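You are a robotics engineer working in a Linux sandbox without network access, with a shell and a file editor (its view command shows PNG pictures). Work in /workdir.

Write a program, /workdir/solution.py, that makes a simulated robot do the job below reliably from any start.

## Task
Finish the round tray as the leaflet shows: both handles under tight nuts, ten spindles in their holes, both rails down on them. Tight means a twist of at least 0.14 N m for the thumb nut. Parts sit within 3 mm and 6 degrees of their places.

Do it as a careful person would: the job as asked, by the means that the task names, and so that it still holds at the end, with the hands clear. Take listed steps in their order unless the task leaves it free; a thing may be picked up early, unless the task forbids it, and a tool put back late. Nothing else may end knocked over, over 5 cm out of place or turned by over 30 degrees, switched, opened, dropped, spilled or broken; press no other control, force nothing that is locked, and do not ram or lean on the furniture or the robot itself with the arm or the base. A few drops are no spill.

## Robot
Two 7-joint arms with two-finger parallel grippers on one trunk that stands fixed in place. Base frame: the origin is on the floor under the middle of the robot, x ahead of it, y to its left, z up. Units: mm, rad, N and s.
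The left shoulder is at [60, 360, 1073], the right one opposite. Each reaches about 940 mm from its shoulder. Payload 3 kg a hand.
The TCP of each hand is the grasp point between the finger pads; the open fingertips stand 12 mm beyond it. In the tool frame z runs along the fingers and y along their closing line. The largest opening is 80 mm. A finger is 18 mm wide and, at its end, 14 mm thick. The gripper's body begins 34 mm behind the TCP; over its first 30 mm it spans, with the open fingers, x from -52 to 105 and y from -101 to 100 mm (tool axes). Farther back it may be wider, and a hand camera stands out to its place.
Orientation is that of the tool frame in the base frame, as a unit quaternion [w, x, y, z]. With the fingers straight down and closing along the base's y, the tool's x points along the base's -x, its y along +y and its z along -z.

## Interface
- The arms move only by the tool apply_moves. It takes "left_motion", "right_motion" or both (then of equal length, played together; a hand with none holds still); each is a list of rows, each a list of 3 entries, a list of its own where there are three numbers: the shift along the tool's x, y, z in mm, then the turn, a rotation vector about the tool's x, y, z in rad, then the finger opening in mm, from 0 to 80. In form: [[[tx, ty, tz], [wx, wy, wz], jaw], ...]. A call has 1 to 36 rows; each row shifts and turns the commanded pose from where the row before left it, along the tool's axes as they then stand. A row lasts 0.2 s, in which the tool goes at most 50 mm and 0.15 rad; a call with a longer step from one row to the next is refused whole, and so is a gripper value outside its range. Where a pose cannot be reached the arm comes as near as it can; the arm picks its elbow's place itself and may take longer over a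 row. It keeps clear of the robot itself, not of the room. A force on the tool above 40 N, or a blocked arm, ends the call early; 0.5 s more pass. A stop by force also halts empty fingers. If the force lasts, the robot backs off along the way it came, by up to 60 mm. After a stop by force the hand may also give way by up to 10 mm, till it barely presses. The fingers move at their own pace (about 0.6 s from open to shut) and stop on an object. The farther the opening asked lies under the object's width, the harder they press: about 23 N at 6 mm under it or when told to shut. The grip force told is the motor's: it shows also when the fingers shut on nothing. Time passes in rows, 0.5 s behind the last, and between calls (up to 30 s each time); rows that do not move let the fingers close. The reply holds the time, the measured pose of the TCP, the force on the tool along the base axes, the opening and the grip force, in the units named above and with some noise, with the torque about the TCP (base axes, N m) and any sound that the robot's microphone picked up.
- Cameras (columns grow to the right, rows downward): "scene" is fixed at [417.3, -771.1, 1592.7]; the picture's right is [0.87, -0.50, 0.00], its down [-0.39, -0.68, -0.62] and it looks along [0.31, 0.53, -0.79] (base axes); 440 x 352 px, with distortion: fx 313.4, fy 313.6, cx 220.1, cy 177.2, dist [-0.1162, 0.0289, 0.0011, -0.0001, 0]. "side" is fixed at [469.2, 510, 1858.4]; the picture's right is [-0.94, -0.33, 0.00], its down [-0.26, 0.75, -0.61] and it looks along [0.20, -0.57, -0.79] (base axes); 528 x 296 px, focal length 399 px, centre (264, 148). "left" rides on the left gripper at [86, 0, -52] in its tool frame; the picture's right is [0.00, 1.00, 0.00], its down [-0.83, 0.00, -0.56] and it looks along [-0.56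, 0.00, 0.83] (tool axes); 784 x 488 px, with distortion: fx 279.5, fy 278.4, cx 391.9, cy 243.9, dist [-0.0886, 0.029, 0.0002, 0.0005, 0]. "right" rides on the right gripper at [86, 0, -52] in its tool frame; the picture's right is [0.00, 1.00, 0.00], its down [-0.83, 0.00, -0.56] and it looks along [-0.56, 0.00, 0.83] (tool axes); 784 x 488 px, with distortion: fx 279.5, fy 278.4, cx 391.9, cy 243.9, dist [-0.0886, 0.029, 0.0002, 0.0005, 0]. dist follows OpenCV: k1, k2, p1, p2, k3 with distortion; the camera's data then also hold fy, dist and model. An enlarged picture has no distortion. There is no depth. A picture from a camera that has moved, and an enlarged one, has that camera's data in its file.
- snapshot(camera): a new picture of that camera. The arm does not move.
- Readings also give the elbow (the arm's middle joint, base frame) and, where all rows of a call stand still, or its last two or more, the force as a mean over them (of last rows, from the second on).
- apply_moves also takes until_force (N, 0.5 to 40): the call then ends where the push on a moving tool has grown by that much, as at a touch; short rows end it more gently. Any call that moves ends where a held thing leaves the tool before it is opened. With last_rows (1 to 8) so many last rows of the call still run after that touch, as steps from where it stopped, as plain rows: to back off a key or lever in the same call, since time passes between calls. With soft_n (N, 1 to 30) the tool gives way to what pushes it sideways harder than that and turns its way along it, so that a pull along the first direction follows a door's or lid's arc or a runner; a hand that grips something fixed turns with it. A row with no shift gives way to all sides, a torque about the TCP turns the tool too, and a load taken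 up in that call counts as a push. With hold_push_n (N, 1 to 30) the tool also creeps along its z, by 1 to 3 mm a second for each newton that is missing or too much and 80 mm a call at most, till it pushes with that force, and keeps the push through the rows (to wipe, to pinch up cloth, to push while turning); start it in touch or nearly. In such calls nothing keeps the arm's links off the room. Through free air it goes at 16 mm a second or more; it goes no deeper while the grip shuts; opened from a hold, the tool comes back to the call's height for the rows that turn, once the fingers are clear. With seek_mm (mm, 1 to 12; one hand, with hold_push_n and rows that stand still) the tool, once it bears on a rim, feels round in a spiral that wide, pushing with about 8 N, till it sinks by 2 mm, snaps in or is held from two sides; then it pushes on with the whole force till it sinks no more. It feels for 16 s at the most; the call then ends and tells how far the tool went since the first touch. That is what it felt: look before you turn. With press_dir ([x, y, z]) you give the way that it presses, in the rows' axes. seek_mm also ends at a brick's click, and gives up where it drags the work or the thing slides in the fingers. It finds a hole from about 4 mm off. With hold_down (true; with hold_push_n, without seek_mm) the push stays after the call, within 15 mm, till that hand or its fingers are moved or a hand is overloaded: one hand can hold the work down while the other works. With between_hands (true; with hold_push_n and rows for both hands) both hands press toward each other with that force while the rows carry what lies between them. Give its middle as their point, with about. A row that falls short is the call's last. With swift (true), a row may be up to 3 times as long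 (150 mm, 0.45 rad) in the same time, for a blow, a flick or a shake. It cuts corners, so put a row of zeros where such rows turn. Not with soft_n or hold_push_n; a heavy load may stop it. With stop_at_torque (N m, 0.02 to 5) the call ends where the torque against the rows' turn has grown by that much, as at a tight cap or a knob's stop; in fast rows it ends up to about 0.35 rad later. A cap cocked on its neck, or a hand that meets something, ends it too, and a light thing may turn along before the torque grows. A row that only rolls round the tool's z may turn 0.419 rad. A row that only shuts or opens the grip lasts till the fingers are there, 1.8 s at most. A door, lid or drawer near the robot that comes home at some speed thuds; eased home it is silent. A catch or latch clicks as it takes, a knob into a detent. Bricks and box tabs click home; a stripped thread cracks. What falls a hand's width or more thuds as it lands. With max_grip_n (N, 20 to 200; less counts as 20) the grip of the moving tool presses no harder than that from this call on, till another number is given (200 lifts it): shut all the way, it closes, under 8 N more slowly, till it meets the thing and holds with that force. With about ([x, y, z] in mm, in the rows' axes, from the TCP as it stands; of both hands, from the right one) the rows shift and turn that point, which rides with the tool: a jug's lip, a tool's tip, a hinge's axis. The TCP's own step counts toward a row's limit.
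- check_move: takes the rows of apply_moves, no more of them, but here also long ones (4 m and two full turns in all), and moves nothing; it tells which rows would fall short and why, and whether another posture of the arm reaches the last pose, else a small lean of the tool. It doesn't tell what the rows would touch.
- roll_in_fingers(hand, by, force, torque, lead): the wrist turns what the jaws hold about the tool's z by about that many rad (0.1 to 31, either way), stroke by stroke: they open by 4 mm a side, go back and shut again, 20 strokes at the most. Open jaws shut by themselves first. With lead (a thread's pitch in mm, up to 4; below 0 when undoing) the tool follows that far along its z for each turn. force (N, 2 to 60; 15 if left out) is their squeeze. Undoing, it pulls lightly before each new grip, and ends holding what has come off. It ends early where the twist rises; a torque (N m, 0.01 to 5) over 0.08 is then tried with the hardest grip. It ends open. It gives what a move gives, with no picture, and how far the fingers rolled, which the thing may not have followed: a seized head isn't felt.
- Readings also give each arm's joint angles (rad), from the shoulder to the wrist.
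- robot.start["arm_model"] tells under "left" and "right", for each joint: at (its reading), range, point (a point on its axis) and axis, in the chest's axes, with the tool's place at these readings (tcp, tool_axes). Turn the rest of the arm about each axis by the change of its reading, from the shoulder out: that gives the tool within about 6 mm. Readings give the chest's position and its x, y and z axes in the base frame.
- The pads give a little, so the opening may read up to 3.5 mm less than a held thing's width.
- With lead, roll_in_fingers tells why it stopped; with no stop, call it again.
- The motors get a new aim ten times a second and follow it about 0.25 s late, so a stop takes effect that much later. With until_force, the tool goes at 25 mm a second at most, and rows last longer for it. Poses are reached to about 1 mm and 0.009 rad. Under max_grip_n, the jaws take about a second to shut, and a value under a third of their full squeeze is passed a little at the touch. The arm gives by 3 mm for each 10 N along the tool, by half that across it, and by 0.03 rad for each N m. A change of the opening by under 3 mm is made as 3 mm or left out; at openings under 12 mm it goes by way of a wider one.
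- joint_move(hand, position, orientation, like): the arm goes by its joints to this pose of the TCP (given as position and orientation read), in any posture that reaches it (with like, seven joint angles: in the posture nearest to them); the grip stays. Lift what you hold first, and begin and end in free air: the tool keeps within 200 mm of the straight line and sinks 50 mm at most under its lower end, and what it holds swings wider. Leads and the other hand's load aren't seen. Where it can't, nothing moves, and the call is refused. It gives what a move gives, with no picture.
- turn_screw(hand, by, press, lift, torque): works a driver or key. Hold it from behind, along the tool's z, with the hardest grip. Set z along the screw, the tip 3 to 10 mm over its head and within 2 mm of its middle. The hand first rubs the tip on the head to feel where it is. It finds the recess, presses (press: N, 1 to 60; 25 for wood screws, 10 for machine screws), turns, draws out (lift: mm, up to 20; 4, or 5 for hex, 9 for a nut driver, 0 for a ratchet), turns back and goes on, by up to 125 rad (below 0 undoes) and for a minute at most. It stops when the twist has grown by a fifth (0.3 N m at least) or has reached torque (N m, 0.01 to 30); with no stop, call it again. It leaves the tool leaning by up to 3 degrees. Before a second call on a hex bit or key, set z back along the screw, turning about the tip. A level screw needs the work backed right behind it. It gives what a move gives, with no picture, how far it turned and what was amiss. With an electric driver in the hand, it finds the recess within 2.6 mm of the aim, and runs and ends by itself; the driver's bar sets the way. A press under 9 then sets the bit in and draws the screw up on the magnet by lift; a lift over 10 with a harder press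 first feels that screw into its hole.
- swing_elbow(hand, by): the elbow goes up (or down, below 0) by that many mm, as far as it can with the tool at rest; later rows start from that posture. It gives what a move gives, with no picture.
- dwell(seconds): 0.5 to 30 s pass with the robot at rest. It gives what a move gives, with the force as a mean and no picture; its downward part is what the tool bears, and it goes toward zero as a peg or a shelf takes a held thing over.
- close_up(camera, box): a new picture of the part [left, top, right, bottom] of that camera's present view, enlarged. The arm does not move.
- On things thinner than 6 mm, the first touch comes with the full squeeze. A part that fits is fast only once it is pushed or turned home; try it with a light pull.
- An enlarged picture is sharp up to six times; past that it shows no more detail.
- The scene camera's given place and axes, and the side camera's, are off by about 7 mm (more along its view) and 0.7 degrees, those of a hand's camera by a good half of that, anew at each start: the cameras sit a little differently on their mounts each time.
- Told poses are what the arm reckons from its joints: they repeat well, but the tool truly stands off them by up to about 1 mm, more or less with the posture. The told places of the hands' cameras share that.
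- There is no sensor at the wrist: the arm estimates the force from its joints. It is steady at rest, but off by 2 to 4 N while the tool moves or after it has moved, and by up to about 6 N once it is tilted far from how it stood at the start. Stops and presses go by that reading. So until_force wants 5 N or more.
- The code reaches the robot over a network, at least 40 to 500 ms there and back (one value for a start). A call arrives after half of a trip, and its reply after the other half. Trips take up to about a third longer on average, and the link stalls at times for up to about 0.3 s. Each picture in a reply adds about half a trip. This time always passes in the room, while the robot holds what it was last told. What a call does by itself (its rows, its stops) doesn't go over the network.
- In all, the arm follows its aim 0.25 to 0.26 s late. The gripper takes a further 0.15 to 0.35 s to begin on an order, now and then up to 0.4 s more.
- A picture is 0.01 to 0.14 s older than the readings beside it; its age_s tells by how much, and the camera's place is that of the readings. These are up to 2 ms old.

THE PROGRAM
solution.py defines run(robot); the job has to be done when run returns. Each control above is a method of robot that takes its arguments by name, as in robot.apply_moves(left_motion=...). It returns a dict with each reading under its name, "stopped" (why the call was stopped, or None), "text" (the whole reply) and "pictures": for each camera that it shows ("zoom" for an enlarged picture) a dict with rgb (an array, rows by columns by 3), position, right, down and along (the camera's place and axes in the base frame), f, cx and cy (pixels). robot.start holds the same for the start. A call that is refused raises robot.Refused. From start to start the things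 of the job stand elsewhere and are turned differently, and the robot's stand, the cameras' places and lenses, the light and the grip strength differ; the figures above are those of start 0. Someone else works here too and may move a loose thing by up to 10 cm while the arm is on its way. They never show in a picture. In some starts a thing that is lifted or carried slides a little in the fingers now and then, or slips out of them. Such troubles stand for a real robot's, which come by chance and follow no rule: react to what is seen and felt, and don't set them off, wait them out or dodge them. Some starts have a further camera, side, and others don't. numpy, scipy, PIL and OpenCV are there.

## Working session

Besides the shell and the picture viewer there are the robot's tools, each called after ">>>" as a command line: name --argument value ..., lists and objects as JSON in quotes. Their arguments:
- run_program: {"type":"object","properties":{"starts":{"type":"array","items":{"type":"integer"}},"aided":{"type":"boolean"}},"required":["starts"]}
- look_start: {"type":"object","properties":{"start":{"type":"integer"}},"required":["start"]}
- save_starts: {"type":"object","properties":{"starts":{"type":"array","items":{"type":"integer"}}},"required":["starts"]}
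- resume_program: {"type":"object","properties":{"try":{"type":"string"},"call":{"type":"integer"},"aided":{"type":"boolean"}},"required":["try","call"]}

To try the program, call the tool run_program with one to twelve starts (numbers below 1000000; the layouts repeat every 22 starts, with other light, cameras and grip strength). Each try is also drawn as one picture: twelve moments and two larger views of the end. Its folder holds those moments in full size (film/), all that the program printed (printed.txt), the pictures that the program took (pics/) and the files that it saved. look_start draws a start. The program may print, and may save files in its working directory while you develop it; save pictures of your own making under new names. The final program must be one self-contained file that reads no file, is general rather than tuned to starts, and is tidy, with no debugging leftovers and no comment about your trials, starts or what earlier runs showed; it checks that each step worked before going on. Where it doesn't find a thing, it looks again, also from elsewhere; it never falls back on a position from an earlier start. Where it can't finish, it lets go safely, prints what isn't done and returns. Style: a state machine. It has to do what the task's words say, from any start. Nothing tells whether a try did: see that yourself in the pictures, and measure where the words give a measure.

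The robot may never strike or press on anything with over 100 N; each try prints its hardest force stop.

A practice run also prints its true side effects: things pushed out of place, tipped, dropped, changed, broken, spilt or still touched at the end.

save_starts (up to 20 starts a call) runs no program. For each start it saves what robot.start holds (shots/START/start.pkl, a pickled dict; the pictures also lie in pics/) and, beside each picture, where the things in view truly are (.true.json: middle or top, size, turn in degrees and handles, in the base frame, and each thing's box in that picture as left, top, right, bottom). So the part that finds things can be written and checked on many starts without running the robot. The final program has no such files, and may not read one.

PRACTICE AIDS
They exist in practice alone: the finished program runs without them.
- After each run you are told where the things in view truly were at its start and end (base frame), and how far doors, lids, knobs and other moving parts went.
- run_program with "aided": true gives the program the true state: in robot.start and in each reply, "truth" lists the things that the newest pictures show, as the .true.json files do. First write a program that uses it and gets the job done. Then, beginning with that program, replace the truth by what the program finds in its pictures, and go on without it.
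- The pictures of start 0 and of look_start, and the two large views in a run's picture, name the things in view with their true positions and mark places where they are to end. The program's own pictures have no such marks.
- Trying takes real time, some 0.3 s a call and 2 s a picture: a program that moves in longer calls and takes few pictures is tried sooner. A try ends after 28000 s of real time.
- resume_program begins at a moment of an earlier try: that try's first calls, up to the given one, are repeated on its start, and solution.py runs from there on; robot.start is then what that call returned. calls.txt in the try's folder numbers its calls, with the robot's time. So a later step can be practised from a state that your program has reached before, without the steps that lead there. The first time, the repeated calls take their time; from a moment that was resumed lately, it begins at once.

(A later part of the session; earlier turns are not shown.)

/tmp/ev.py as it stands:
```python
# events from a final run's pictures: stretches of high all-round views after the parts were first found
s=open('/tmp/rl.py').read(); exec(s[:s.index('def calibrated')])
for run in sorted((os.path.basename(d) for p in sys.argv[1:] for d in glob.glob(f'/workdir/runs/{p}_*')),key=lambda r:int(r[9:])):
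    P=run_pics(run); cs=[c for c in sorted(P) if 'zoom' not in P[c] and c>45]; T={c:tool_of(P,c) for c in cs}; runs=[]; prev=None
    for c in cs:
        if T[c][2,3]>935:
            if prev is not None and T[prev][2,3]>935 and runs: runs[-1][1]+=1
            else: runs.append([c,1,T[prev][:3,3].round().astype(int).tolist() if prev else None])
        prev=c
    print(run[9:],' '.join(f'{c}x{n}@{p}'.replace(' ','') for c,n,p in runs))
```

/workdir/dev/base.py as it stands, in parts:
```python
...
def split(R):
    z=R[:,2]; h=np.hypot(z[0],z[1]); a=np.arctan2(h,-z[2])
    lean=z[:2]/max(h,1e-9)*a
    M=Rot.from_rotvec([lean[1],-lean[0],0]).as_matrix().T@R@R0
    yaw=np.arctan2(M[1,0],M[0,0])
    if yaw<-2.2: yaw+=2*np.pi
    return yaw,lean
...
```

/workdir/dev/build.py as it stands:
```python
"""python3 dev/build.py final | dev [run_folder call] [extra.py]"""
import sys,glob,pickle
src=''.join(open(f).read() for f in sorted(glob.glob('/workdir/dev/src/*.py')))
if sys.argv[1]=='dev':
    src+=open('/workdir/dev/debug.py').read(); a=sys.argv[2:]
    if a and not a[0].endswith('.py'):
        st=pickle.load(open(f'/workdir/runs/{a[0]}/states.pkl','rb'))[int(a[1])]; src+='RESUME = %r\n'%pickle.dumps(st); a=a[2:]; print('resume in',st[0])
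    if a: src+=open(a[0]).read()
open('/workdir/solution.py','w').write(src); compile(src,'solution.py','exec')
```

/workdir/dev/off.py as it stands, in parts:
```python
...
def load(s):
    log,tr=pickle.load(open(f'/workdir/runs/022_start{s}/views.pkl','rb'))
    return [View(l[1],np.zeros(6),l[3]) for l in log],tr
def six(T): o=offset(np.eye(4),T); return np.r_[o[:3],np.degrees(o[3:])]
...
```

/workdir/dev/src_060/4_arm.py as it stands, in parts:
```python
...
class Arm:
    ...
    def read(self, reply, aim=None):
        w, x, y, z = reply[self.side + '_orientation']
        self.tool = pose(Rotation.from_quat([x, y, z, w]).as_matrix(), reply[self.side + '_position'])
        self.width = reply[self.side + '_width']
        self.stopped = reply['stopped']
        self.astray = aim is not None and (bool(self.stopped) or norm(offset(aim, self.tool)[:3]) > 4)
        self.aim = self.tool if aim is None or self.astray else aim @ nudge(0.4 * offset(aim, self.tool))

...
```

```bash
cd /workdir; diff -r dev/src dev/src_060; python3 dev/build.py final; python3 dev/lint.py | grep -v never; md5sum solution.py; ls runs | tail -3
```

```text
diff -r dev/src/5_job.py dev/src_060/5_job.py
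29c29
< RAIL_GAP, STROKE = 1.1, 0.72
---
> RAIL_GAP, STROKE = 1.0, 0.72
370,373c370,371
<     def let_go(self, hanging=False):
<         """Opens the fingers, after easing off the part unless it hangs free."""
<         if not hanging:
<             self.arm.move(self.arm.tool, rest=1)
---
>     def let_go(self):
>         self.arm.move(self.arm.tool, rest=1)
667c665
<                 self.let_go(hanging=self.seat.kind is RAIL and self.centre())
---
>                 self.let_go()
708,718d705
<         return False
< 
<     def centre(self):
<         """Nudges the rail till it hangs squarely over its seat, since the arm stops up to a millimetre off its aim."""
<         arm, goal = self.arm, raised(self.tray @ self.seat.place, RAIL_GAP)
<         for slack in np.linspace(0.28, 0.55, 20):
<             miss = (goal - arm.tool @ self.hold)[:3, 3]
<             if norm(miss[:2]) < slack and abs(miss[2]) < slack + 0.25:
<                 return True
<             if not arm.move(flat(*0.6 * miss) @ arm.aim, rest=1, until_force=5):
<                 break
unused {'run'}
unknown attrs set()
long lines []
553974ed84c4d77d377f89bef7902572  solution.py
061_start102
062_start29
062_start31
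```

```bash
cd /workdir; cp solution.py dev/final_063.py; cp -r dev/src dev/src_063
```

```text
(no output)
```

>>> run_program --starts '[103,104,105,106,107,108,109,110,111,112,113,114]'

```text
start 103: the program ran to its end; ended at 1822 s after 920 calls; force stops 0; side effects: none; picture: runs/063_start103/film.png
truly, at the start (base frame, mm): rose tray board middle [765.0, -274.0, 747.0], turned -91.0 degrees; spindle middle [870.0, 100.0, 758.0], turned -90.0 degrees; spindle middle [870.0, 35.0, 758.0], turned -90.0 degrees; spindle middle [870.0, -30.0, 758.0], turned -90.0 degrees; spindle middle [815.0, 100.0, 758.0], turned -90.0 degrees; spindle middle [815.0, 35.0, 758.0], turned -90.0 degrees; spindle middle [815.0, -30.0, 758.0], turned -90.0 degrees; spindle middle [760.0, 100.0, 758.0], turned -90.0 degrees; spindle middle [760.0, 35.0, 758.0], turned -90.0 degrees; spindle middle [760.0, -30.0, 758.0], turned -90.0 degrees; spindle middle [705.0, 100.0, 758.0], turned -90.0 degrees; curved rail middle [765.0, -501.0, 736.0], turned 1.0 degrees; bow handle middle [767.0, -609.0, 748.0], turned -89.0 degrees; curved rail middle [766.0, -553.0, 736.0], turned 1.0 degrees; bow handle middle [768.0, -654.0, 748.0], turned -89.0 degrees; thumb nut middle [652.0, 110.0, 739.0], turned 0.0 degrees
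truly, at the end (base frame, mm): rose tray board middle [768.0, -264.0, 747.0], turned -93.0 degrees; spindle middle [900.0, -318.0, 777.0], turned 146.0 degrees; spindle middle [911.0, -270.0, 777.0], turned 147.0 degrees; spindle middle [882.0, -177.0, 777.0], turned -107.0 degrees; spindle middle [905.0, -220.0, 777.0], turned 147.0 degrees; spindle middle [655.0, -351.0, 777.0], turned 147.0 degrees; spindle middle [636.0, -209.0, 777.0], turned -107.0 degrees; spindle middle [663.0, -167.0, 777.0], turned -108.0 degrees; spindle middle [873.0, -360.0, 777.0], turned 148.0 degrees; spindle middle [632.0, -306.0, 777.0], turned -123.0 degrees; spindle middle [626.0, -257.0, 777.0], turned -109.0 degrees; curved rail middle [893.0, -269.0, 801.0], turned -93.0 degrees; bow handle middle [774.0, -142.0, 779.0], turned 87.0 degrees; curved rail middle [644.0, -258.0, 801.0], turned 88.0 degrees; bow handle middle [763.0, -384.0, 779.0], turned -93.0 degrees; thumb nut middle [821.0, -388.0, 773.0], turned -46.0 degrees
The tray is finished.

start 104: the program ran to its end; ended at 1941 s after 924 calls; force stops 0; side effects: none; picture: runs/063_start104/film.png
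truly, at the start (base frame, mm): rose tray board middle [751.0, -280.0, 747.0], turned -90.0 degrees; spindle middle [870.0, 100.0, 758.0], turned -90.0 degrees; spindle middle [870.0, 35.0, 758.0], turned -90.0 degrees; spindle middle [870.0, -30.0, 758.0], turned -90.0 degrees; spindle middle [815.0, 100.0, 758.0], turned -90.0 degrees; spindle middle [815.0, 35.0, 758.0], turned -90.0 degrees; spindle middle [815.0, -30.0, 758.0], turned -90.0 degrees; spindle middle [760.0, 100.0, 758.0], turned -90.0 degrees; spindle middle [760.0, 35.0, 758.0], turned -90.0 degrees; spindle middle [760.0, -30.0, 758.0], turned -90.0 degrees; spindle middle [705.0, 100.0, 758.0], turned -90.0 degrees; curved rail middle [767.0, -499.0, 736.0], turned -1.0 degrees; bow handle middle [766.0, -607.0, 748.0], turned -91.0 degrees; curved rail middle [767.0, -551.0, 736.0], turned -1.0 degrees; bow handle middle [765.0, -652.0, 748.0], turned -91.0 degrees; thumb nut middle [652.0, 110.0, 739.0], turned 0.0 degrees
truly, at the end (base frame, mm): rose tray board middle [746.0, -290.0, 747.0], turned -91.0 degrees; spindle middle [880.0, -340.0, 777.0], turned 134.0 degrees; spindle middle [889.0, -291.0, 777.0], turned 179.0 degrees; spindle middle [856.0, -199.0, 777.0], turned -61.0 degrees; spindle middle [881.0, -242.0, 777.0], turned 164.0 degrees; spindle middle [636.0, -381.0, 777.0], turned 135.0 degrees; spindle middle [612.0, -240.0, 777.0], turned -121.0 degrees; spindle middle [637.0, -197.0, 777.0], turned 142.0 degrees; spindle middle [855.0, -383.0, 777.0], turned 148.0 degrees; spindle middle [611.0, -338.0, 777.0], turned -135.0 degrees; spindle middle [603.0, -289.0, 777.0], turned -107.0 degrees; curved rail middle [871.0, -291.0, 801.0], turned -91.0 degrees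; bow handle middle [747.0, -168.0, 779.0], turned 89.0 degrees; curved rail middle [622.0, -289.0, 801.0], turned 90.0 degrees; bow handle middle [746.0, -411.0, 779.0], turned -90.0 degrees; thumb nut middle [803.0, -412.0, 773.0], turned -42.0 degrees
The tray is finished.

start 105: the program ran to its end; ended at 1976 s after 879 calls; force stops 0; side effects: none; picture: runs/063_start105/film.png
truly, at the start (base frame, mm): rose tray board middle [745.0, -253.0, 747.0], turned -91.0 degrees; spindle middle [870.0, 100.0, 758.0], turned -90.0 degrees; spindle middle [870.0, 35.0, 758.0], turned -90.0 degrees; spindle middle [870.0, -30.0, 758.0], turned -90.0 degrees; spindle middle [815.0, 100.0, 758.0], turned -90.0 degrees; spindle middle [815.0, 35.0, 758.0], turned -90.0 degrees; spindle middle [815.0, -30.0, 758.0], turned -90.0 degrees; spindle middle [760.0, 100.0, 758.0], turned -90.0 degrees; spindle middle [760.0, 35.0, 758.0], turned -90.0 degrees; spindle middle [760.0, -30.0, 758.0], turned -90.0 degrees; spindle middle [705.0, 100.0, 758.0], turned -90.0 degrees; curved rail middle [766.0, -501.0, 736.0], turned -3.0 degrees; bow handle middle [760.0, -609.0, 748.0], turned -93.0 degrees; curved rail middle [763.0, -553.0, 736.0], turned -3.0 degrees; bow handle middle [758.0, -654.0, 748.0], turned -93.0 degrees; thumb nut middle [652.0, 110.0, 739.0], turned 0.0 degrees
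truly, at the end (base frame, mm): rose tray board middle [751.0, -259.0, 747.0], turned -95.0 degrees; spindle middle [880.0, -319.0, 777.0], turned 130.0 degrees; spindle middle [893.0, -270.0, 777.0], turned 145.0 degrees; spindle middle [868.0, -176.0, 777.0], turned -109.0 degrees; spindle middle [889.0, -221.0, 777.0], turned 161.0 degrees; spindle middle [634.0, -342.0, 777.0], turned 144.0 degrees; spindle middle [621.0, -199.0, 777.0], turned -110.0 degrees; spindle middle [649.0, -158.0, 777.0], turned -110.0 degrees; spindle middle [852.0, -359.0, 777.0], turned 143.0 degrees; spindle middle [613.0, -297.0, 777.0], turned -124.0 degrees; spindle middle [608.0, -248.0, 777.0], turned -108.0 degrees; curved rail middle [875.0, -269.0, 801.0], turned -95.0 degrees; bow handle middle [761.0, -138.0, 779.0], turned 85.0 degrees; curved rail middle [626.0, -249.0, 801.0], turned 85.0 degrees; bow handle middle [742.0, -380.0, 779.0], turned -95.0 degrees; thumb nut middle [799.0, -385.0, 773.0], turned -42.0 degrees
The tray is finished.

start 106: the program ran to its end; ended at 4204 s after 1924 calls; force stops 0; side effects: gt spindle4 on the floor; gt spindle5 on the floor; picture: runs/063_start106/film.png
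truly, at the start (base frame, mm): rose tray board middle [777.0, -262.0, 747.0], turned -90.0 degrees; spindle middle [867.0, 111.0, 758.0], turned -86.0 degrees; spindle middle [872.0, 46.0, 758.0], turned -86.0 degrees; spindle middle [877.0, -19.0, 758.0], turned -86.0 degrees; spindle middle [812.0, 107.0, 758.0], turned -86.0 degrees; spindle middle [817.0, 42.0, 758.0], turned -86.0 degrees; spindle middle [822.0, -23.0, 758.0], turned -86.0 degrees; spindle middle [757.0, 103.0, 758.0], turned -86.0 degrees; spindle middle [762.0, 38.0, 758.0], turned -86.0 degrees; spindle middle [767.0, -27.0, 758.0], turned -86.0 degrees; spindle middle [702.0, 98.0, 758.0], turned -86.0 degrees; curved rail middle [746.0, -510.0, 736.0], turned -7.0 degrees; bow handle middle [734.0, -617.0, 748.0], turned -97.0 degrees; curved rail middle [740.0, -562.0, 736.0], turned -7.0 degrees; bow handle middle [728.0, -662.0, 748.0], turned -97.0 degrees; thumb nut middle [649.0, 104.0, 739.0], turned 4.0 degrees
truly, at the end (base frame, mm): rose tray board middle [765.0, -341.0, 747.0], turned -95.0 degrees; spindle middle [894.0, -402.0, 777.0], turned 129.0 degrees; spindle middle [907.0, -353.0, 777.0], turned 128.0 degrees; spindle middle [902.0, -304.0, 777.0], turned 10.0 degrees; spindle middle [881.0, -259.0, 777.0], turned -19.0 degrees; spindle middle [319.0, -552.0, 8.0], turned 152.0 degrees; spindle middle [733.0, -208.0, 8.0], turned 117.0 degrees; spindle middle [626.0, -378.0, 777.0], turned -50.0 degrees; spindle middle [866.0, -442.0, 777.0], turned 160.0 degrees; spindle middle [868.0, -445.0, 728.0], turned -9.0 degrees; spindle middle [622.0, -330.0, 777.0], turned -141.0 degrees; curved rail middle [738.0, -577.0, 736.0], turned 150.0 degrees; bow handle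 middle [775.0, -221.0, 779.0], turned 85.0 degrees; curved rail middle [888.0, -352.0, 801.0], turned -95.0 degrees; bow handle middle [755.0, -463.0, 779.0], turned -94.0 degrees; thumb nut middle [812.0, -468.0, 773.0], turned -53.0 degrees
Not done: near spindle 1, near spindle 2, near spindle 5, near rail.

start 107: the program ran to its end; ended at 1867 s after 921 calls; force stops 0; side effects: none; picture: runs/063_start107/film.png
truly, at the start (base frame, mm): rose tray board middle [765.0, -265.0, 747.0], turned -90.0 degrees; spindle middle [866.0, 118.0, 758.0], turned -83.0 degrees; spindle middle [874.0, 54.0, 758.0], turned -83.0 degrees; spindle middle [883.0, -11.0, 758.0], turned -83.0 degrees; spindle middle [811.0, 111.0, 758.0], turned -83.0 degrees; spindle middle [820.0, 47.0, 758.0], turned -83.0 degrees; spindle middle [828.0, -18.0, 758.0], turned -83.0 degrees; spindle middle [757.0, 104.0, 758.0], turned -83.0 degrees; spindle middle [765.0, 40.0, 758.0], turned -83.0 degrees; spindle middle [774.0, -25.0, 758.0], turned -83.0 degrees; spindle middle [702.0, 97.0, 758.0], turned -83.0 degrees; curved rail middle [792.0, -496.0, 736.0], turned -1.0 degrees; bow handle middle [791.0, -604.0, 748.0], turned -91.0 degrees; curved rail middle [792.0, -548.0, 736.0], turned -1.0 degrees; bow handle middle [791.0, -649.0, 748.0], turned -91.0 degrees; thumb nut middle [648.0, 100.0, 739.0], turned 7.0 degrees
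truly, at the end (base frame, mm): rose tray board middle [763.0, -275.0, 747.0], turned -92.0 degrees; spindle middle [896.0, -327.0, 777.0], turned 161.0 degrees; spindle middle [906.0, -279.0, 777.0], turned -176.0 degrees; spindle middle [875.0, -186.0, 777.0], turned -165.0 degrees; spindle middle [899.0, -230.0, 777.0], turned 135.0 degrees; spindle middle [651.0, -364.0, 777.0], turned 171.0 degrees; spindle middle [656.0, -180.0, 777.0], turned -77.0 degrees; spindle middle [628.0, -320.0, 777.0], turned 134.0 degrees; spindle middle [870.0, -370.0, 777.0], turned 163.0 degrees; spindle middle [620.0, -271.0, 777.0], turned -105.0 degrees; spindle middle [630.0, -222.0, 777.0], turned -108.0 degrees; curved rail middle [887.0, -278.0, 801.0], turned -91.0 degrees; bow handle middle [768.0, -153.0, 779.0], turned 88.0 degrees; curved rail middle [639.0, -271.0, 801.0], turned 88.0 degrees; bow handle middle [760.0, -396.0, 779.0], turned -91.0 degrees; thumb nut middle [818.0, -398.0, 773.0], turned -51.0 degrees
The tray is finished.

start 108: the program ran to its end; ended at 1649 s after 880 calls; force stops 0; side effects: none; picture: runs/063_start108/film.png
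truly, at the start (base frame, mm): rose tray board middle [765.0, -265.0, 747.0], turned -90.0 degrees; spindle middle [874.0, 97.0, 758.0], turned -95.0 degrees; spindle middle [868.0, 32.0, 758.0], turned -95.0 degrees; spindle middle [861.0, -33.0, 758.0], turned -95.0 degrees; spindle middle [819.0, 102.0, 758.0], turned -95.0 degrees; spindle middle [813.0, 37.0, 758.0], turned -95.0 degrees; spindle middle [807.0, -28.0, 758.0], turned -95.0 degrees; spindle middle [764.0, 107.0, 758.0], turned -95.0 degrees; spindle middle [758.0, 42.0, 758.0], turned -95.0 degrees; spindle middle [752.0, -22.0, 758.0], turned -95.0 degrees; spindle middle [709.0, 112.0, 758.0], turned -95.0 degrees; curved rail middle [792.0, -497.0, 736.0], turned -4.0 degrees; bow handle middle [786.0, -605.0, 748.0], turned -94.0 degrees; curved rail middle [789.0, -549.0, 736.0], turned -4.0 degrees; bow handle middle [783.0, -650.0, 748.0], turned -94.0 degrees; thumb nut middle [658.0, 127.0, 739.0], turned -5.0 degrees
truly, at the end (base frame, mm): rose tray board middle [764.0, -265.0, 747.0], turned -91.0 degrees; spindle middle [897.0, -316.0, 777.0], turned 142.0 degrees; spindle middle [907.0, -267.0, 777.0], turned 155.0 degrees; spindle middle [874.0, -175.0, 777.0], turned -127.0 degrees; spindle middle [898.0, -218.0, 777.0], turned 142.0 degrees; spindle middle [654.0, -356.0, 777.0], turned 139.0 degrees; spindle middle [621.0, -264.0, 777.0], turned -128.0 degrees; spindle middle [655.0, -173.0, 777.0], turned -114.0 degrees; spindle middle [872.0, -359.0, 777.0], turned 164.0 degrees; spindle middle [629.0, -313.0, 777.0], turned -132.0 degrees; spindle middle [630.0, -215.0, 777.0], turned -114.0 degrees; curved rail middle [888.0, -266.0, 801.0], turned -91.0 degrees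; bow handle middle [766.0, -144.0, 779.0], turned 89.0 degrees; curved rail middle [639.0, -264.0, 801.0], turned 89.0 degrees; bow handle middle [762.0, -387.0, 779.0], turned -91.0 degrees; thumb nut middle [821.0, -388.0, 773.0], turned -46.0 degrees
The tray is finished.

start 109: the program ran to its end; ended at 1621 s after 876 calls; force stops 0; side effects: none; picture: runs/063_start109/film.png
truly, at the start (base frame, mm): rose tray board middle [766.0, -266.0, 747.0], turned -89.0 degrees; spindle middle [866.0, 103.0, 758.0], turned -87.0 degrees; spindle middle [869.0, 38.0, 758.0], turned -87.0 degrees; spindle middle [872.0, -27.0, 758.0], turned -87.0 degrees; spindle middle [811.0, 100.0, 758.0], turned -87.0 degrees; spindle middle [814.0, 35.0, 758.0], turned -87.0 degrees; spindle middle [817.0, -30.0, 758.0], turned -87.0 degrees; spindle middle [756.0, 97.0, 758.0], turned -87.0 degrees; spindle middle [759.0, 33.0, 758.0], turned -87.0 degrees; spindle middle [762.0, -32.0, 758.0], turned -87.0 degrees; spindle middle [701.0, 95.0, 758.0], turned -87.0 degrees; curved rail middle [751.0, -500.0, 736.0], turned 1.0 degrees; bow handle middle [752.0, -608.0, 748.0], turned -89.0 degrees; curved rail middle [751.0, -552.0, 736.0], turned 1.0 degrees; bow handle middle [752.0, -653.0, 748.0], turned -89.0 degrees; thumb nut middle [648.0, 102.0, 739.0], turned 3.0 degrees
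truly, at the end (base frame, mm): rose tray board middle [768.0, -279.0, 747.0], turned -87.0 degrees; spindle middle [904.0, -321.0, 777.0], turned 169.0 degrees; spindle middle [911.0, -272.0, 777.0], turned 168.0 degrees; spindle middle [872.0, -181.0, 777.0], turned -102.0 degrees; spindle middle [899.0, -223.0, 777.0], turned -172.0 degrees; spindle middle [663.0, -376.0, 777.0], turned 155.0 degrees; spindle middle [631.0, -237.0, 777.0], turned -113.0 degrees; spindle middle [653.0, -193.0, 777.0], turned -100.0 degrees; spindle middle [882.0, -365.0, 777.0], turned 160.0 degrees; spindle middle [636.0, -335.0, 777.0], turned -114.0 degrees; spindle middle [625.0, -286.0, 777.0], turned -115.0 degrees; curved rail middle [892.0, -272.0, 801.0], turned -87.0 degrees; bow handle middle [763.0, -158.0, 779.0], turned 93.0 degrees; curved rail middle [643.0, -285.0, 801.0], turned 93.0 degrees; bow handle middle [774.0, -400.0, 779.0], turned -88.0 degrees; thumb nut middle [832.0, -398.0, 773.0], turned -40.0 degrees
The tray is finished.

start 110: the program ran to its end; ended at 1613 s after 851 calls; force stops 0; side effects: none; picture: runs/063_start110/film.png
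truly, at the start (base frame, mm): rose tray board middle [757.0, -256.0, 747.0], turned -87.0 degrees; spindle middle [872.0, 112.0, 758.0], turned -89.0 degrees; spindle middle [874.0, 47.0, 758.0], turned -89.0 degrees; spindle middle [875.0, -18.0, 758.0], turned -89.0 degrees; spindle middle [817.0, 111.0, 758.0], turned -89.0 degrees; spindle middle [819.0, 46.0, 758.0], turned -89.0 degrees; spindle middle [820.0, -19.0, 758.0], turned -89.0 degrees; spindle middle [762.0, 109.0, 758.0], turned -89.0 degrees; spindle middle [764.0, 44.0, 758.0], turned -89.0 degrees; spindle middle [765.0, -21.0, 758.0], turned -89.0 degrees; spindle middle [707.0, 108.0, 758.0], turned -89.0 degrees; curved rail middle [760.0, -493.0, 736.0], turned 4.0 degrees; bow handle middle [767.0, -600.0, 748.0], turned -86.0 degrees; curved rail middle [764.0, -545.0, 736.0], turned 4.0 degrees; bow handle middle [770.0, -645.0, 748.0], turned -86.0 degrees; thumb nut middle [654.0, 117.0, 739.0], turned 1.0 degrees
truly, at the end (base frame, mm): rose tray board middle [758.0, -266.0, 747.0], turned -88.0 degrees; spindle middle [894.0, -311.0, 777.0], turned 153.0 degrees; spindle middle [901.0, -261.0, 777.0], turned 153.0 degrees; spindle middle [865.0, -170.0, 777.0], turned -101.0 degrees; spindle middle [891.0, -213.0, 777.0], turned 153.0 degrees; spindle middle [652.0, -361.0, 777.0], turned 164.0 degrees; spindle middle [622.0, -221.0, 777.0], turned -132.0 degrees; spindle middle [646.0, -177.0, 777.0], turned -103.0 degrees; spindle middle [871.0, -354.0, 777.0], turned 153.0 degrees; spindle middle [626.0, -319.0, 777.0], turned -102.0 degrees; spindle middle [616.0, -270.0, 777.0], turned -102.0 degrees; curved rail middle [882.0, -262.0, 801.0], turned -88.0 degrees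; bow handle middle [755.0, -144.0, 779.0], turned 92.0 degrees; curved rail middle [634.0, -269.0, 801.0], turned 92.0 degrees; bow handle middle [763.0, -387.0, 779.0], turned -88.0 degrees; thumb nut middle [820.0, -386.0, 773.0], turned -41.0 degrees
The tray is finished.

start 111: the program ran to its end; ended at 1643 s after 931 calls; force stops 0; side effects: none; picture: runs/063_start111/film.png
truly, at the start (base frame, mm): rose tray board middle [765.0, -265.0, 747.0], turned -90.0 degrees; spindle middle [870.0, 100.0, 758.0], turned -90.0 degrees; spindle middle [870.0, 35.0, 758.0], turned -90.0 degrees; spindle middle [870.0, -30.0, 758.0], turned -90.0 degrees; spindle middle [815.0, 100.0, 758.0], turned -90.0 degrees; spindle middle [815.0, 35.0, 758.0], turned -90.0 degrees; spindle middle [815.0, -30.0, 758.0], turned -90.0 degrees; spindle middle [760.0, 100.0, 758.0], turned -90.0 degrees; spindle middle [760.0, 35.0, 758.0], turned -90.0 degrees; spindle middle [760.0, -30.0, 758.0], turned -90.0 degrees; spindle middle [705.0, 100.0, 758.0], turned -90.0 degrees; curved rail middle [720.0, -502.0, 736.0], turned 8.0 degrees; bow handle middle [734.0, -609.0, 748.0], turned -82.0 degrees; curved rail middle [727.0, -554.0, 736.0], turned 8.0 degrees; bow handle middle [740.0, -654.0, 748.0], turned -82.0 degrees; thumb nut middle [652.0, 110.0, 739.0], turned 0.0 degrees
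truly, at the end (base frame, mm): rose tray board middle [752.0, -261.0, 747.0], turned -98.0 degrees; spindle middle [877.0, -328.0, 777.0], turned 124.0 degrees; spindle middle [893.0, -281.0, 777.0], turned 142.0 degrees; spindle middle [873.0, -185.0, 777.0], turned -114.0 degrees; spindle middle [891.0, -231.0, 777.0], turned 156.0 degrees; spindle middle [630.0, -336.0, 777.0], turned 127.0 degrees; spindle middle [626.0, -194.0, 777.0], turned -115.0 degrees; spindle middle [657.0, -154.0, 777.0], turned -119.0 degrees; spindle middle [847.0, -367.0, 777.0], turned 140.0 degrees; spindle middle [612.0, -290.0, 777.0], turned -114.0 degrees; spindle middle [610.0, -240.0, 777.0], turned -96.0 degrees; curved rail middle [875.0, -278.0, 801.0], turned -98.0 degrees; bow handle middle [769.0, -140.0, 779.0], turned 81.0 degrees; curved rail middle [628.0, -243.0, 801.0], turned 82.0 degrees; bow handle middle [735.0, -381.0, 779.0], turned -98.0 degrees; thumb nut middle [792.0, -390.0, 773.0], turned -48.0 degrees
The tray is finished.

start 112: the program ran to its end; ended at 2037 s after 1036 calls; force stops 0; side effects: none; picture: runs/063_start112/film.png
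truly, at the start (base frame, mm): rose tray board middle [752.0, -269.0, 747.0], turned -91.0 degrees; spindle middle [870.0, 105.0, 758.0], turned -92.0 degrees; spindle middle [867.0, 40.0, 758.0], turned -92.0 degrees; spindle middle [865.0, -25.0, 758.0], turned -92.0 degrees; spindle middle [815.0, 107.0, 758.0], turned -92.0 degrees; spindle middle [812.0, 42.0, 758.0], turned -92.0 degrees; spindle middle [810.0, -23.0, 758.0], turned -92.0 degrees; spindle middle [760.0, 110.0, 758.0], turned -92.0 degrees; spindle middle [757.0, 45.0, 758.0], turned -92.0 degrees; spindle middle [755.0, -20.0, 758.0], turned -92.0 degrees; spindle middle [705.0, 112.0, 758.0], turned -92.0 degrees; curved rail middle [720.0, -509.0, 736.0], turned -1.0 degrees; bow handle middle [719.0, -617.0, 748.0], turned -91.0 degrees; curved rail middle [719.0, -561.0, 736.0], turned -1.0 degrees; bow handle middle [718.0, -662.0, 748.0], turned -91.0 degrees; thumb nut middle [653.0, 124.0, 739.0], turned -2.0 degrees
truly, at the end (base frame, mm): rose tray board middle [750.0, -281.0, 747.0], turned -92.0 degrees; spindle middle [883.0, -334.0, 777.0], turned 145.0 degrees; spindle middle [893.0, -286.0, 777.0], turned 160.0 degrees; spindle middle [862.0, -193.0, 777.0], turned -108.0 degrees; spindle middle [886.0, -237.0, 777.0], turned 161.0 degrees; spindle middle [638.0, -369.0, 777.0], turned 143.0 degrees; spindle middle [618.0, -228.0, 777.0], turned -132.0 degrees; spindle middle [644.0, -186.0, 777.0], turned -109.0 degrees; spindle middle [857.0, -377.0, 777.0], turned 161.0 degrees; spindle middle [607.0, -276.0, 777.0], turned -124.0 degrees; spindle middle [614.0, -325.0, 777.0], turned 87.0 degrees; curved rail middle [626.0, -277.0, 801.0], turned 88.0 degrees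; bow handle middle [754.0, -160.0, 779.0], turned 88.0 degrees; curved rail middle [875.0, -285.0, 801.0], turned -92.0 degrees; bow handle middle [746.0, -403.0, 779.0], turned -92.0 degrees; thumb nut middle [804.0, -405.0, 773.0], turned -11.0 degrees
The tray is finished.

start 113: the program ran to its end; ended at 1700 s after 933 calls; force stops 0; side effects: none; picture: runs/063_start113/film.png
truly, at the start (base frame, mm): rose tray board middle [772.0, -266.0, 747.0], turned -93.0 degrees; spindle middle [870.0, 100.0, 758.0], turned -90.0 degrees; spindle middle [870.0, 35.0, 758.0], turned -90.0 degrees; spindle middle [870.0, -30.0, 758.0], turned -90.0 degrees; spindle middle [815.0, 100.0, 758.0], turned -90.0 degrees; spindle middle [815.0, 35.0, 758.0], turned -90.0 degrees; spindle middle [815.0, -30.0, 758.0], turned -90.0 degrees; spindle middle [760.0, 100.0, 758.0], turned -90.0 degrees; spindle middle [760.0, 35.0, 758.0], turned -90.0 degrees; spindle middle [760.0, -30.0, 758.0], turned -90.0 degrees; spindle middle [705.0, 100.0, 758.0], turned -90.0 degrees; curved rail middle [773.0, -496.0, 736.0], turned 2.0 degrees; bow handle middle [777.0, -603.0, 748.0], turned -88.0 degrees; curved rail middle [775.0, -548.0, 736.0], turned 2.0 degrees; bow handle middle [778.0, -648.0, 748.0], turned -88.0 degrees; thumb nut middle [652.0, 110.0, 739.0], turned 0.0 degrees
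truly, at the end (base frame, mm): rose tray board middle [762.0, -266.0, 747.0], turned -91.0 degrees; spindle middle [896.0, -318.0, 777.0], turned 134.0 degrees; spindle middle [905.0, -269.0, 777.0], turned 179.0 degrees; spindle middle [873.0, -176.0, 777.0], turned -106.0 degrees; spindle middle [897.0, -220.0, 777.0], turned 179.0 degrees; spindle middle [651.0, -356.0, 777.0], turned 148.0 degrees; spindle middle [629.0, -214.0, 777.0], turned -106.0 degrees; spindle middle [655.0, -172.0, 777.0], turned -106.0 degrees; spindle middle [870.0, -360.0, 777.0], turned 148.0 degrees; spindle middle [627.0, -312.0, 777.0], turned -121.0 degrees; spindle middle [619.0, -263.0, 777.0], turned -122.0 degrees; curved rail middle [887.0, -269.0, 801.0], turned -91.0 degrees; bow handle middle [766.0, -145.0, 779.0], turned 89.0 degrees; curved rail middle [638.0, -263.0, 801.0], turned 89.0 degrees; bow handle middle [759.0, -387.0, 779.0], turned -91.0 degrees; thumb nut middle [817.0, -389.0, 773.0], turned -44.0 degrees
The tray is finished.

start 114: the program ran to its end; ended at 1733 s after 851 calls; force stops 0; side effects: none; picture: runs/063_start114/film.png
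truly, at the start (base frame, mm): rose tray board middle [757.0, -264.0, 747.0], turned -95.0 degrees; spindle middle [870.0, 100.0, 758.0], turned -90.0 degrees; spindle middle [870.0, 35.0, 758.0], turned -90.0 degrees; spindle middle [870.0, -30.0, 758.0], turned -90.0 degrees; spindle middle [815.0, 100.0, 758.0], turned -90.0 degrees; spindle middle [815.0, 35.0, 758.0], turned -90.0 degrees; spindle middle [815.0, -30.0, 758.0], turned -90.0 degrees; spindle middle [760.0, 100.0, 758.0], turned -90.0 degrees; spindle middle [760.0, 35.0, 758.0], turned -90.0 degrees; spindle middle [760.0, -30.0, 758.0], turned -90.0 degrees; spindle middle [705.0, 100.0, 758.0], turned -90.0 degrees; curved rail middle [765.0, -497.0, 736.0], turned 0.0 degrees; bow handle middle [765.0, -605.0, 748.0], turned -90.0 degrees; curved rail middle [765.0, -549.0, 736.0], turned 0.0 degrees; bow handle middle [765.0, -650.0, 748.0], turned -90.0 degrees; thumb nut middle [652.0, 110.0, 739.0], turned 0.0 degrees
truly, at the end (base frame, mm): rose tray board middle [760.0, -263.0, 747.0], turned -97.0 degrees; spindle middle [887.0, -328.0, 777.0], turned 157.0 degrees; spindle middle [902.0, -281.0, 777.0], turned 157.0 degrees; spindle middle [879.0, -186.0, 777.0], turned -112.0 degrees; spindle middle [899.0, -231.0, 777.0], turned 157.0 degrees; spindle middle [640.0, -342.0, 777.0], turned 142.0 degrees; spindle middle [632.0, -199.0, 777.0], turned -113.0 degrees; spindle middle [662.0, -159.0, 777.0], turned -113.0 degrees; spindle middle [857.0, -368.0, 777.0], turned 143.0 degrees; spindle middle [621.0, -296.0, 777.0], turned -113.0 degrees; spindle middle [618.0, -246.0, 777.0], turned -113.0 degrees; curved rail middle [883.0, -279.0, 801.0], turned -97.0 degrees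; bow handle middle [775.0, -143.0, 779.0], turned 83.0 degrees; curved rail middle [636.0, -249.0, 801.0], turned 83.0 degrees; bow handle middle [745.0, -384.0, 779.0], turned -97.0 degrees; thumb nut middle [803.0, -392.0, 773.0], turned -50.0 degrees
The tray is finished.
```

```bash
cd /workdir; python3 /tmp/ev.py 063; (time python3 /tmp/rl2.py 063) 2>&1 | tail -5; python3 - <<'EOF'
exec(open('/workdir/dev/off.py').read())
R=pickle.load(open('/tmp/rel.pkl','rb'))
for r in sorted(R,key=lambda r:(int(r['run'][9:]),r['c'])):
    calls=[l.split() for l in open(f"/workdir/runs/{r['run']}/calls.txt")]
    k=[i for i,l in enumerate(calls) if int(l[0])==r['c']][0]; n=0
    while calls[k+1+n][-1]=='apply_moves': n+=1
    print(r['run'][9:],r['c'],'far' if r['far'] else 'near','before',six(r['a'])[:3],'nudges',n-3,'share %.2f'%r['sh'],six(r['R']),'nxt',r['nxt'])
EOF
```

```text
103 46x2@None 305x4@[767,-147,817] 554x4@[792,-357,834] 720x4@[683,-142,817] 913x4@[627,-282,855]
104 281x4@[749,-408,816] 506x4@[786,-397,834] 666x4@[675,-413,816] 686x8@[654,101,802] 850x12@[741,-535,773] 917x4@[605,-314,854]
105 65x4@[757,-654,787] 300x4@[750,-135,817] 526x4@[803,-346,834] 547x4@[696,-380,817] 702x4@[679,-137,816] 872x4@[609,-272,856]
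106 287x4@[779,-390,817] 527x4@[787,-382,833] 681x28@[824,-319,855] 786x8@[811,-344,819] 866x8@[804,-190,832] 898x12@[786,-180,807] 947x8@[685,-291,805] 1056x8@[674,-398,816] 1204x28@[667,-370,834] 1274x8@[777,-397,816] 1301x4@[536,-308,839] 1311x4@[537,-308,839] 1321x4@[537,-309,839] 1331x24@[537,-308,839] 1413x12@[783,-363,821] 1478x28@[772,-309,874] 1566x20@[609,-235,806] 1659x4@[667,-463,816] 1693x28@[651,-333,832] 1763x40@[790,-157,815] 1861x32@[673,-222,816]
107 285x4@[760,-388,815] 528x4@[780,-374,832] 679x4@[669,-397,815] 699x8@[641,103,799] 735x8@[651,98,786] 914x4@[622,-296,855]
108 310x4@[763,-144,816] 563x4@[801,-348,834] 711x4@[679,-143,817] 873x4@[622,-288,856]
109 296x4@[768,-393,815] 309x8@[649,52,777] 546x4@[793,-372,834] 707x4@[684,-401,816] 869x4@[628,-311,855]
110 287x4@[760,-383,816] 512x4@[787,-361,833] 681x4@[677,-387,816] 844x4@[619,-294,854]
111 284x4@[766,-142,816] 305x4@[706,-383,815] 562x4@[790,-350,834] 726x4@[675,-139,816] 924x4@[609,-264,855]
112 293x4@[749,-400,817] 408x8@[653,124,776] 551x4@[783,-389,834] 700x4@[670,-404,817] 773x8@[594,111,800] 809x8@[584,13,788] 835x8@[739,-280,809] 862x8@[738,-280,809] 963x8@[638,-370,841] 991x8@[672,-499,775] 1029x4@[614,-325,855]
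113 188x8@[652,9,776] 341x4@[763,-388,816] 362x4@[713,-150,816] 600x4@[771,-379,833] 752x4@[659,-390,817] 926x4@[621,-287,855]
114 301x4@[744,-387,817] 527x4@[776,-378,834] 682x4@[662,-385,817] 844x4@[617,-271,855]
25

real	0m41.094s
user	1m19.095s
sys	0m0.986s
103 698 far before [-0.04  0.87  2.07] nudges 2 share 0.97 [ 0.1   0.27 -0.61  0.09  0.6   0.14] nxt 4
103 899 near before [ 0.32 -0.7   1.07] nudges 7 share 0.98 [-0.22 -0.15  0.15 -0.08  0.41  0.13] nxt 4
104 634 far before [-0.41  0.23  0.54] nudges 12 share 0.97 [ 0.19 -0.38 -0.39  0.24  0.75 -0.01] nxt 6
104 893 near before [ 0.64 -0.19  0.97] nudges 17 share 0.97 [-0.52  0.58  0.47 -0.    0.21  0.16] nxt 4
105 682 far before [0.3  0.18 0.66] nudges 0 share 0.98 [ 0.26 -0.09 -0.07  0.06  0.51  0.19] nxt 4
105 865 near before [-0.33 -0.06  1.46] nudges 0 share 0.98 [ 0.02  0.29  0.07  0.02  0.2  -0.14] nxt 4
106 671 far before [ 0.16 -1.11  0.38] nudges 3 share 0.20 [ 0.11 -0.7  -0.98  0.91 -0.33  0.03] nxt 10
106 1032 far before [-1.24 -0.12  0.19] nudges 3 share 0.87 [ 0.11 -0.44 -0.19  0.26  0.2   0.24] nxt 8
106 1636 far before [-0.04 -0.63  0.83] nudges 2 share 0.99 [-0.19 -0.56 -0.21  0.21  0.31  0.31] nxt 4
107 656 far before [0.33 0.09 1.05] nudges 3 share 0.98 [-0.23 -0.14 -0.26  0.01  0.67  0.29] nxt 6
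107 903 near before [ 0.25 -0.41  0.69] nudges 4 share 0.98 [-0.45  0.21 -0.14 -0.04  0.21 -0.08] nxt 4
108 691 far before [-0.21  0.31  0.58] nudges 0 share 0.96 [-0.1   0.18 -0.04  0.16  0.52 -0.07] nxt 4
108 866 near before [ 0.32 -0.1   1.13] nudges 0 share 0.99 [ 0.02  0.54  0.04 -0.06  0.5  -0.12] nxt 4
109 674 far before [-0.88 -0.35  1.86] nudges 13 share 0.94 [ 0.14  0.22 -0.04  0.21  0.49  0.15] nxt 4
109 862 near before [0.36 0.36 0.98] nudges 0 share 0.97 [-0.15  0.08 -0.51 -0.11  0.48 -0.03] nxt 4
110 656 far before [-0.28 -0.68  1.09] nudges 5 share 0.98 [-0.51  0.37 -0.4   0.13  0.53  0.11] nxt 4
110 836 near before [0.19 0.25 1.82] nudges 1 share 0.99 [-0.3  -0.41 -0.07 -0.05  0.24 -0.08] nxt 4
111 705 far before [-0.07  0.42  1.52] nudges 1 share 0.97 [-0.14  0.33 -0.85  0.43  0.42  0.29] nxt 4
111 913 near before [-0.41 -0.69  1.16] nudges 4 share 0.96 [ 0.04  0.27 -0.6  -0.18  0.51  0.12] nxt 4
112 679 far before [ 0.22 -0.48  1.64] nudges 1 share 0.97 [ 0.23  0.34 -0.2   0.13  0.55  0.16] nxt 4
112 1022 near before [0.12 0.08 0.67] nudges 0 share 0.94 [-0.34 -0.01 -0.   -0.09  0.11 -0.21] nxt 4
113 728 far before [0.36 0.7  1.14] nudges 3 share 0.97 [ 0.39 -0.58  0.05  0.08  0.52 -0.19] nxt 4
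113 915 near before [-0.81  0.09  0.83] nudges 4 share 0.98 [-0.37  0.16  0.13 -0.05  0.23 -0.13] nxt 4
114 655 far before [-0.51  0.31  0.84] nudges 7 share 0.94 [-0.55 -0.04 -0.95  0.22  0.79  0.08] nxt 4
114 837 near before [ 0.51 -0.04  1.2 ] nudges 0 share 0.98 [-0.01  0.56 -0.05 -0.14  0.22  0.1 ] nxt 4
```

View /workdir/runs/063_start106/film.png

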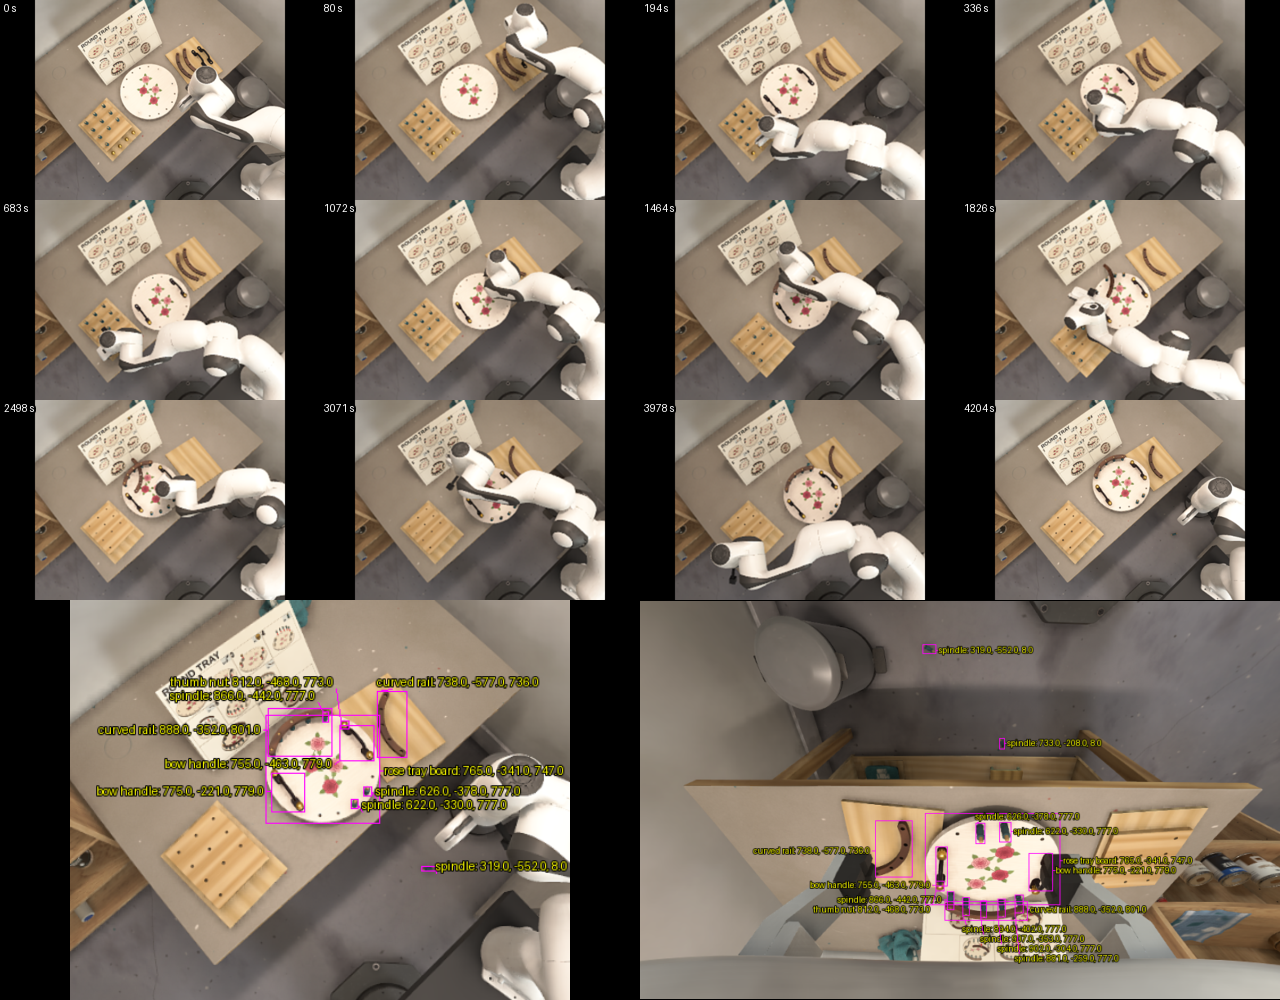

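```bash
cd /workdir; cat /tmp/v.py; ls runs/063_start106/pics | grep png | awk -F_ '$1>=660 && $1<=690' | tr '\n' ' '; sed -n 660,684p runs/063_start106/calls.txt; python3 /tmp/v.py 063_start106 667 671 680 683
```

```text
import sys
exec(open('/workdir/dev/off.py').read())
run=sys.argv[1]; calls=list(map(int,sys.argv[2:])); P=run_pics(run)
ims=[cv2.imread(P[c]) for c in calls]; ims=[cv2.resize(i,(784,488)) for i in ims]
if len(ims)%2: ims.append(0*ims[0])
cv2.imwrite('/tmp/a.png',np.vstack([np.hstack(ims[i:i+2]) for i in range(0,len(ims),2)]))
665_right.png 666_zoom.png 668_right.png 669_zoom.png 673_right.png 674_zoom.png 680_right.png 683_right.png 685_right.png 660 1455.2 s apply_moves
661 1456.8 s apply_moves
662 1458.6 s apply_moves
663 1460.4 s apply_moves
664 1464.3 s apply_moves
665 1464.6 s snapshot
666 1466.7 s apply_moves
667 1467.0 s snapshot
668 1469.1 s apply_moves
669 1472.1 s apply_moves
670 1473.5 s apply_moves
671 1473.7 s snapshot
672 1475.0 s apply_moves
673 1476.2 s apply_moves
674 1477.4 s apply_moves
675 1479.1 s apply_moves
676 1480.7 s apply_moves
677 1482.5 s apply_moves
678 1482.8 s snapshot
679 1484.1 s apply_moves
680 1488.7 s apply_moves
681 1488.9 s snapshot
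682 1493.0 s apply_moves
683 1493.2 s snapshot
684 1497.3 s apply_movesTraceback (most recent call last):
  File "/tmp/v.py", line 4, in <module>
    ims=[cv2.imread(P[c]) for c in calls]; ims=[cv2.resize(i,(784,488)) for i in ims]
                    ~^^^
KeyError: 680
```

```bash
cd /workdir; python3 /tmp/v.py 063_start106 667 671 678 681
```

```text
(no output)
```

View /tmp/a.png

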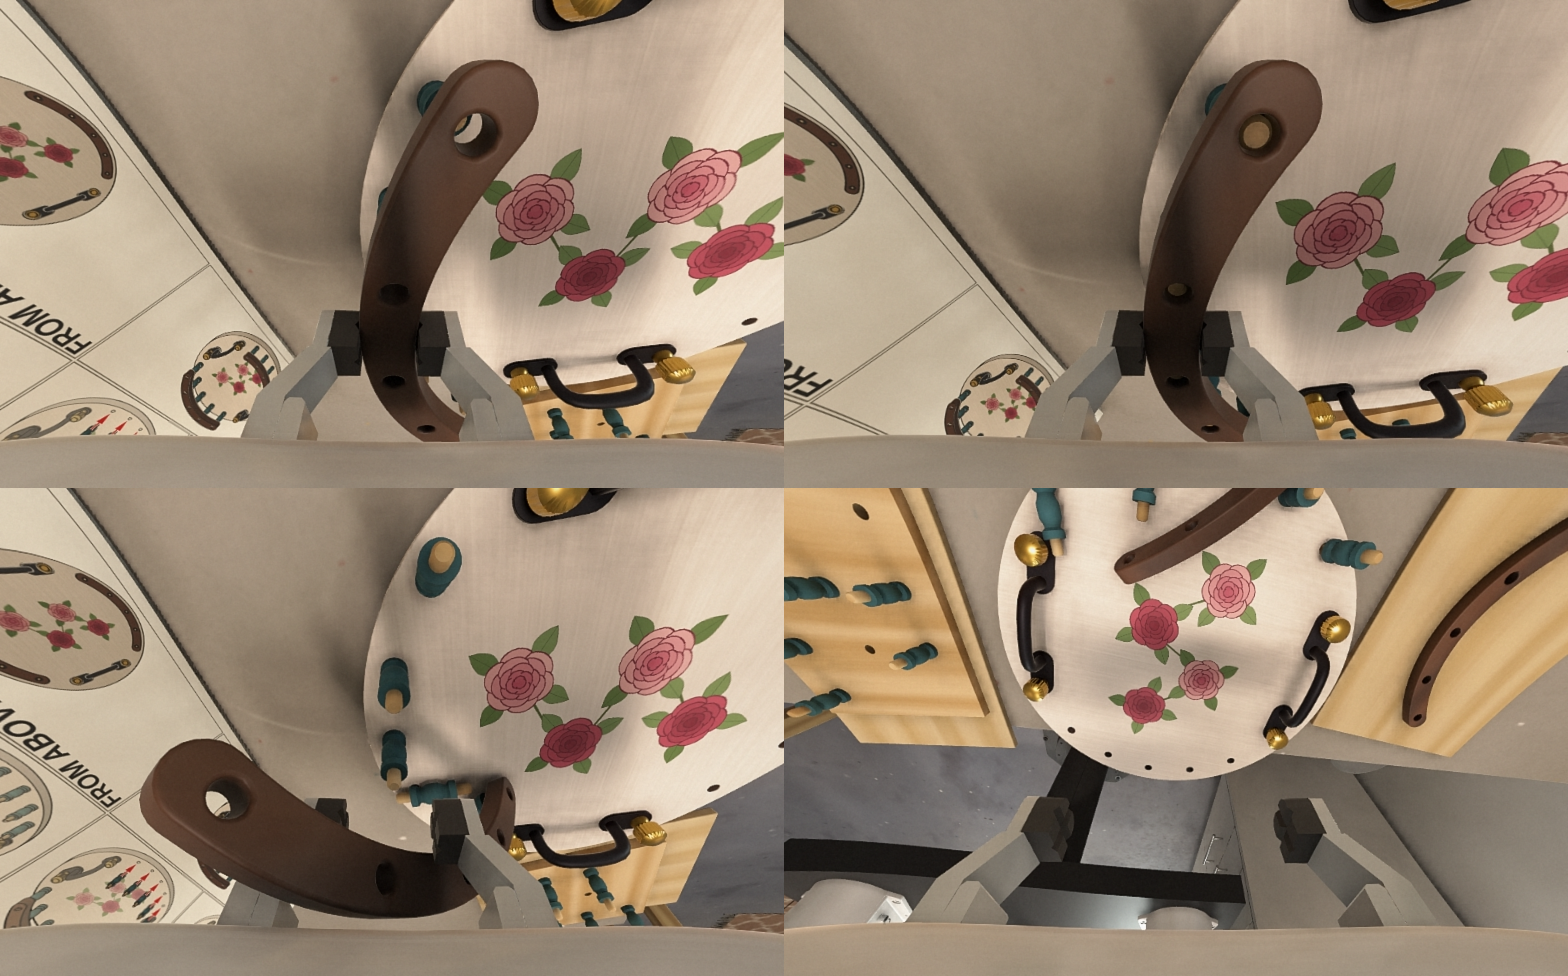

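```bash
cd /workdir; cat /tmp/cs.py; python3 /tmp/cs.py 063_start106 1015 1215 2
```

```text
# contact sheet: python3 /tmp/cs.py RUN from to [step]  (wide snapshots only unless z)
import sys
exec(open('/workdir/dev/off.py').read())
run=sys.argv[1]; a,b=int(sys.argv[2]),int(sys.argv[3]); st=int(sys.argv[4]) if len(sys.argv)>4 else 1; P=run_pics(run)
cs=[c for c in sorted(P) if a<=c<=b and 'zoom' not in P[c]][::st][:48]
n=6 if len(cs)>16 else 4
w=1560//n; h=w*488//784
ims=[]
for c in cs:
    i=cv2.resize(cv2.imread(P[c]),(w,h),interpolation=cv2.INTER_AREA); cv2.putText(i,str(c),(3,16),0,0.55,(0,0,255),2); ims.append(i)
while len(ims)%n: ims.append(0*ims[0])
cv2.imwrite('/tmp/a.png',np.vstack([np.hstack(ims[i:i+n]) for i in range(0,len(ims),n)]))
```

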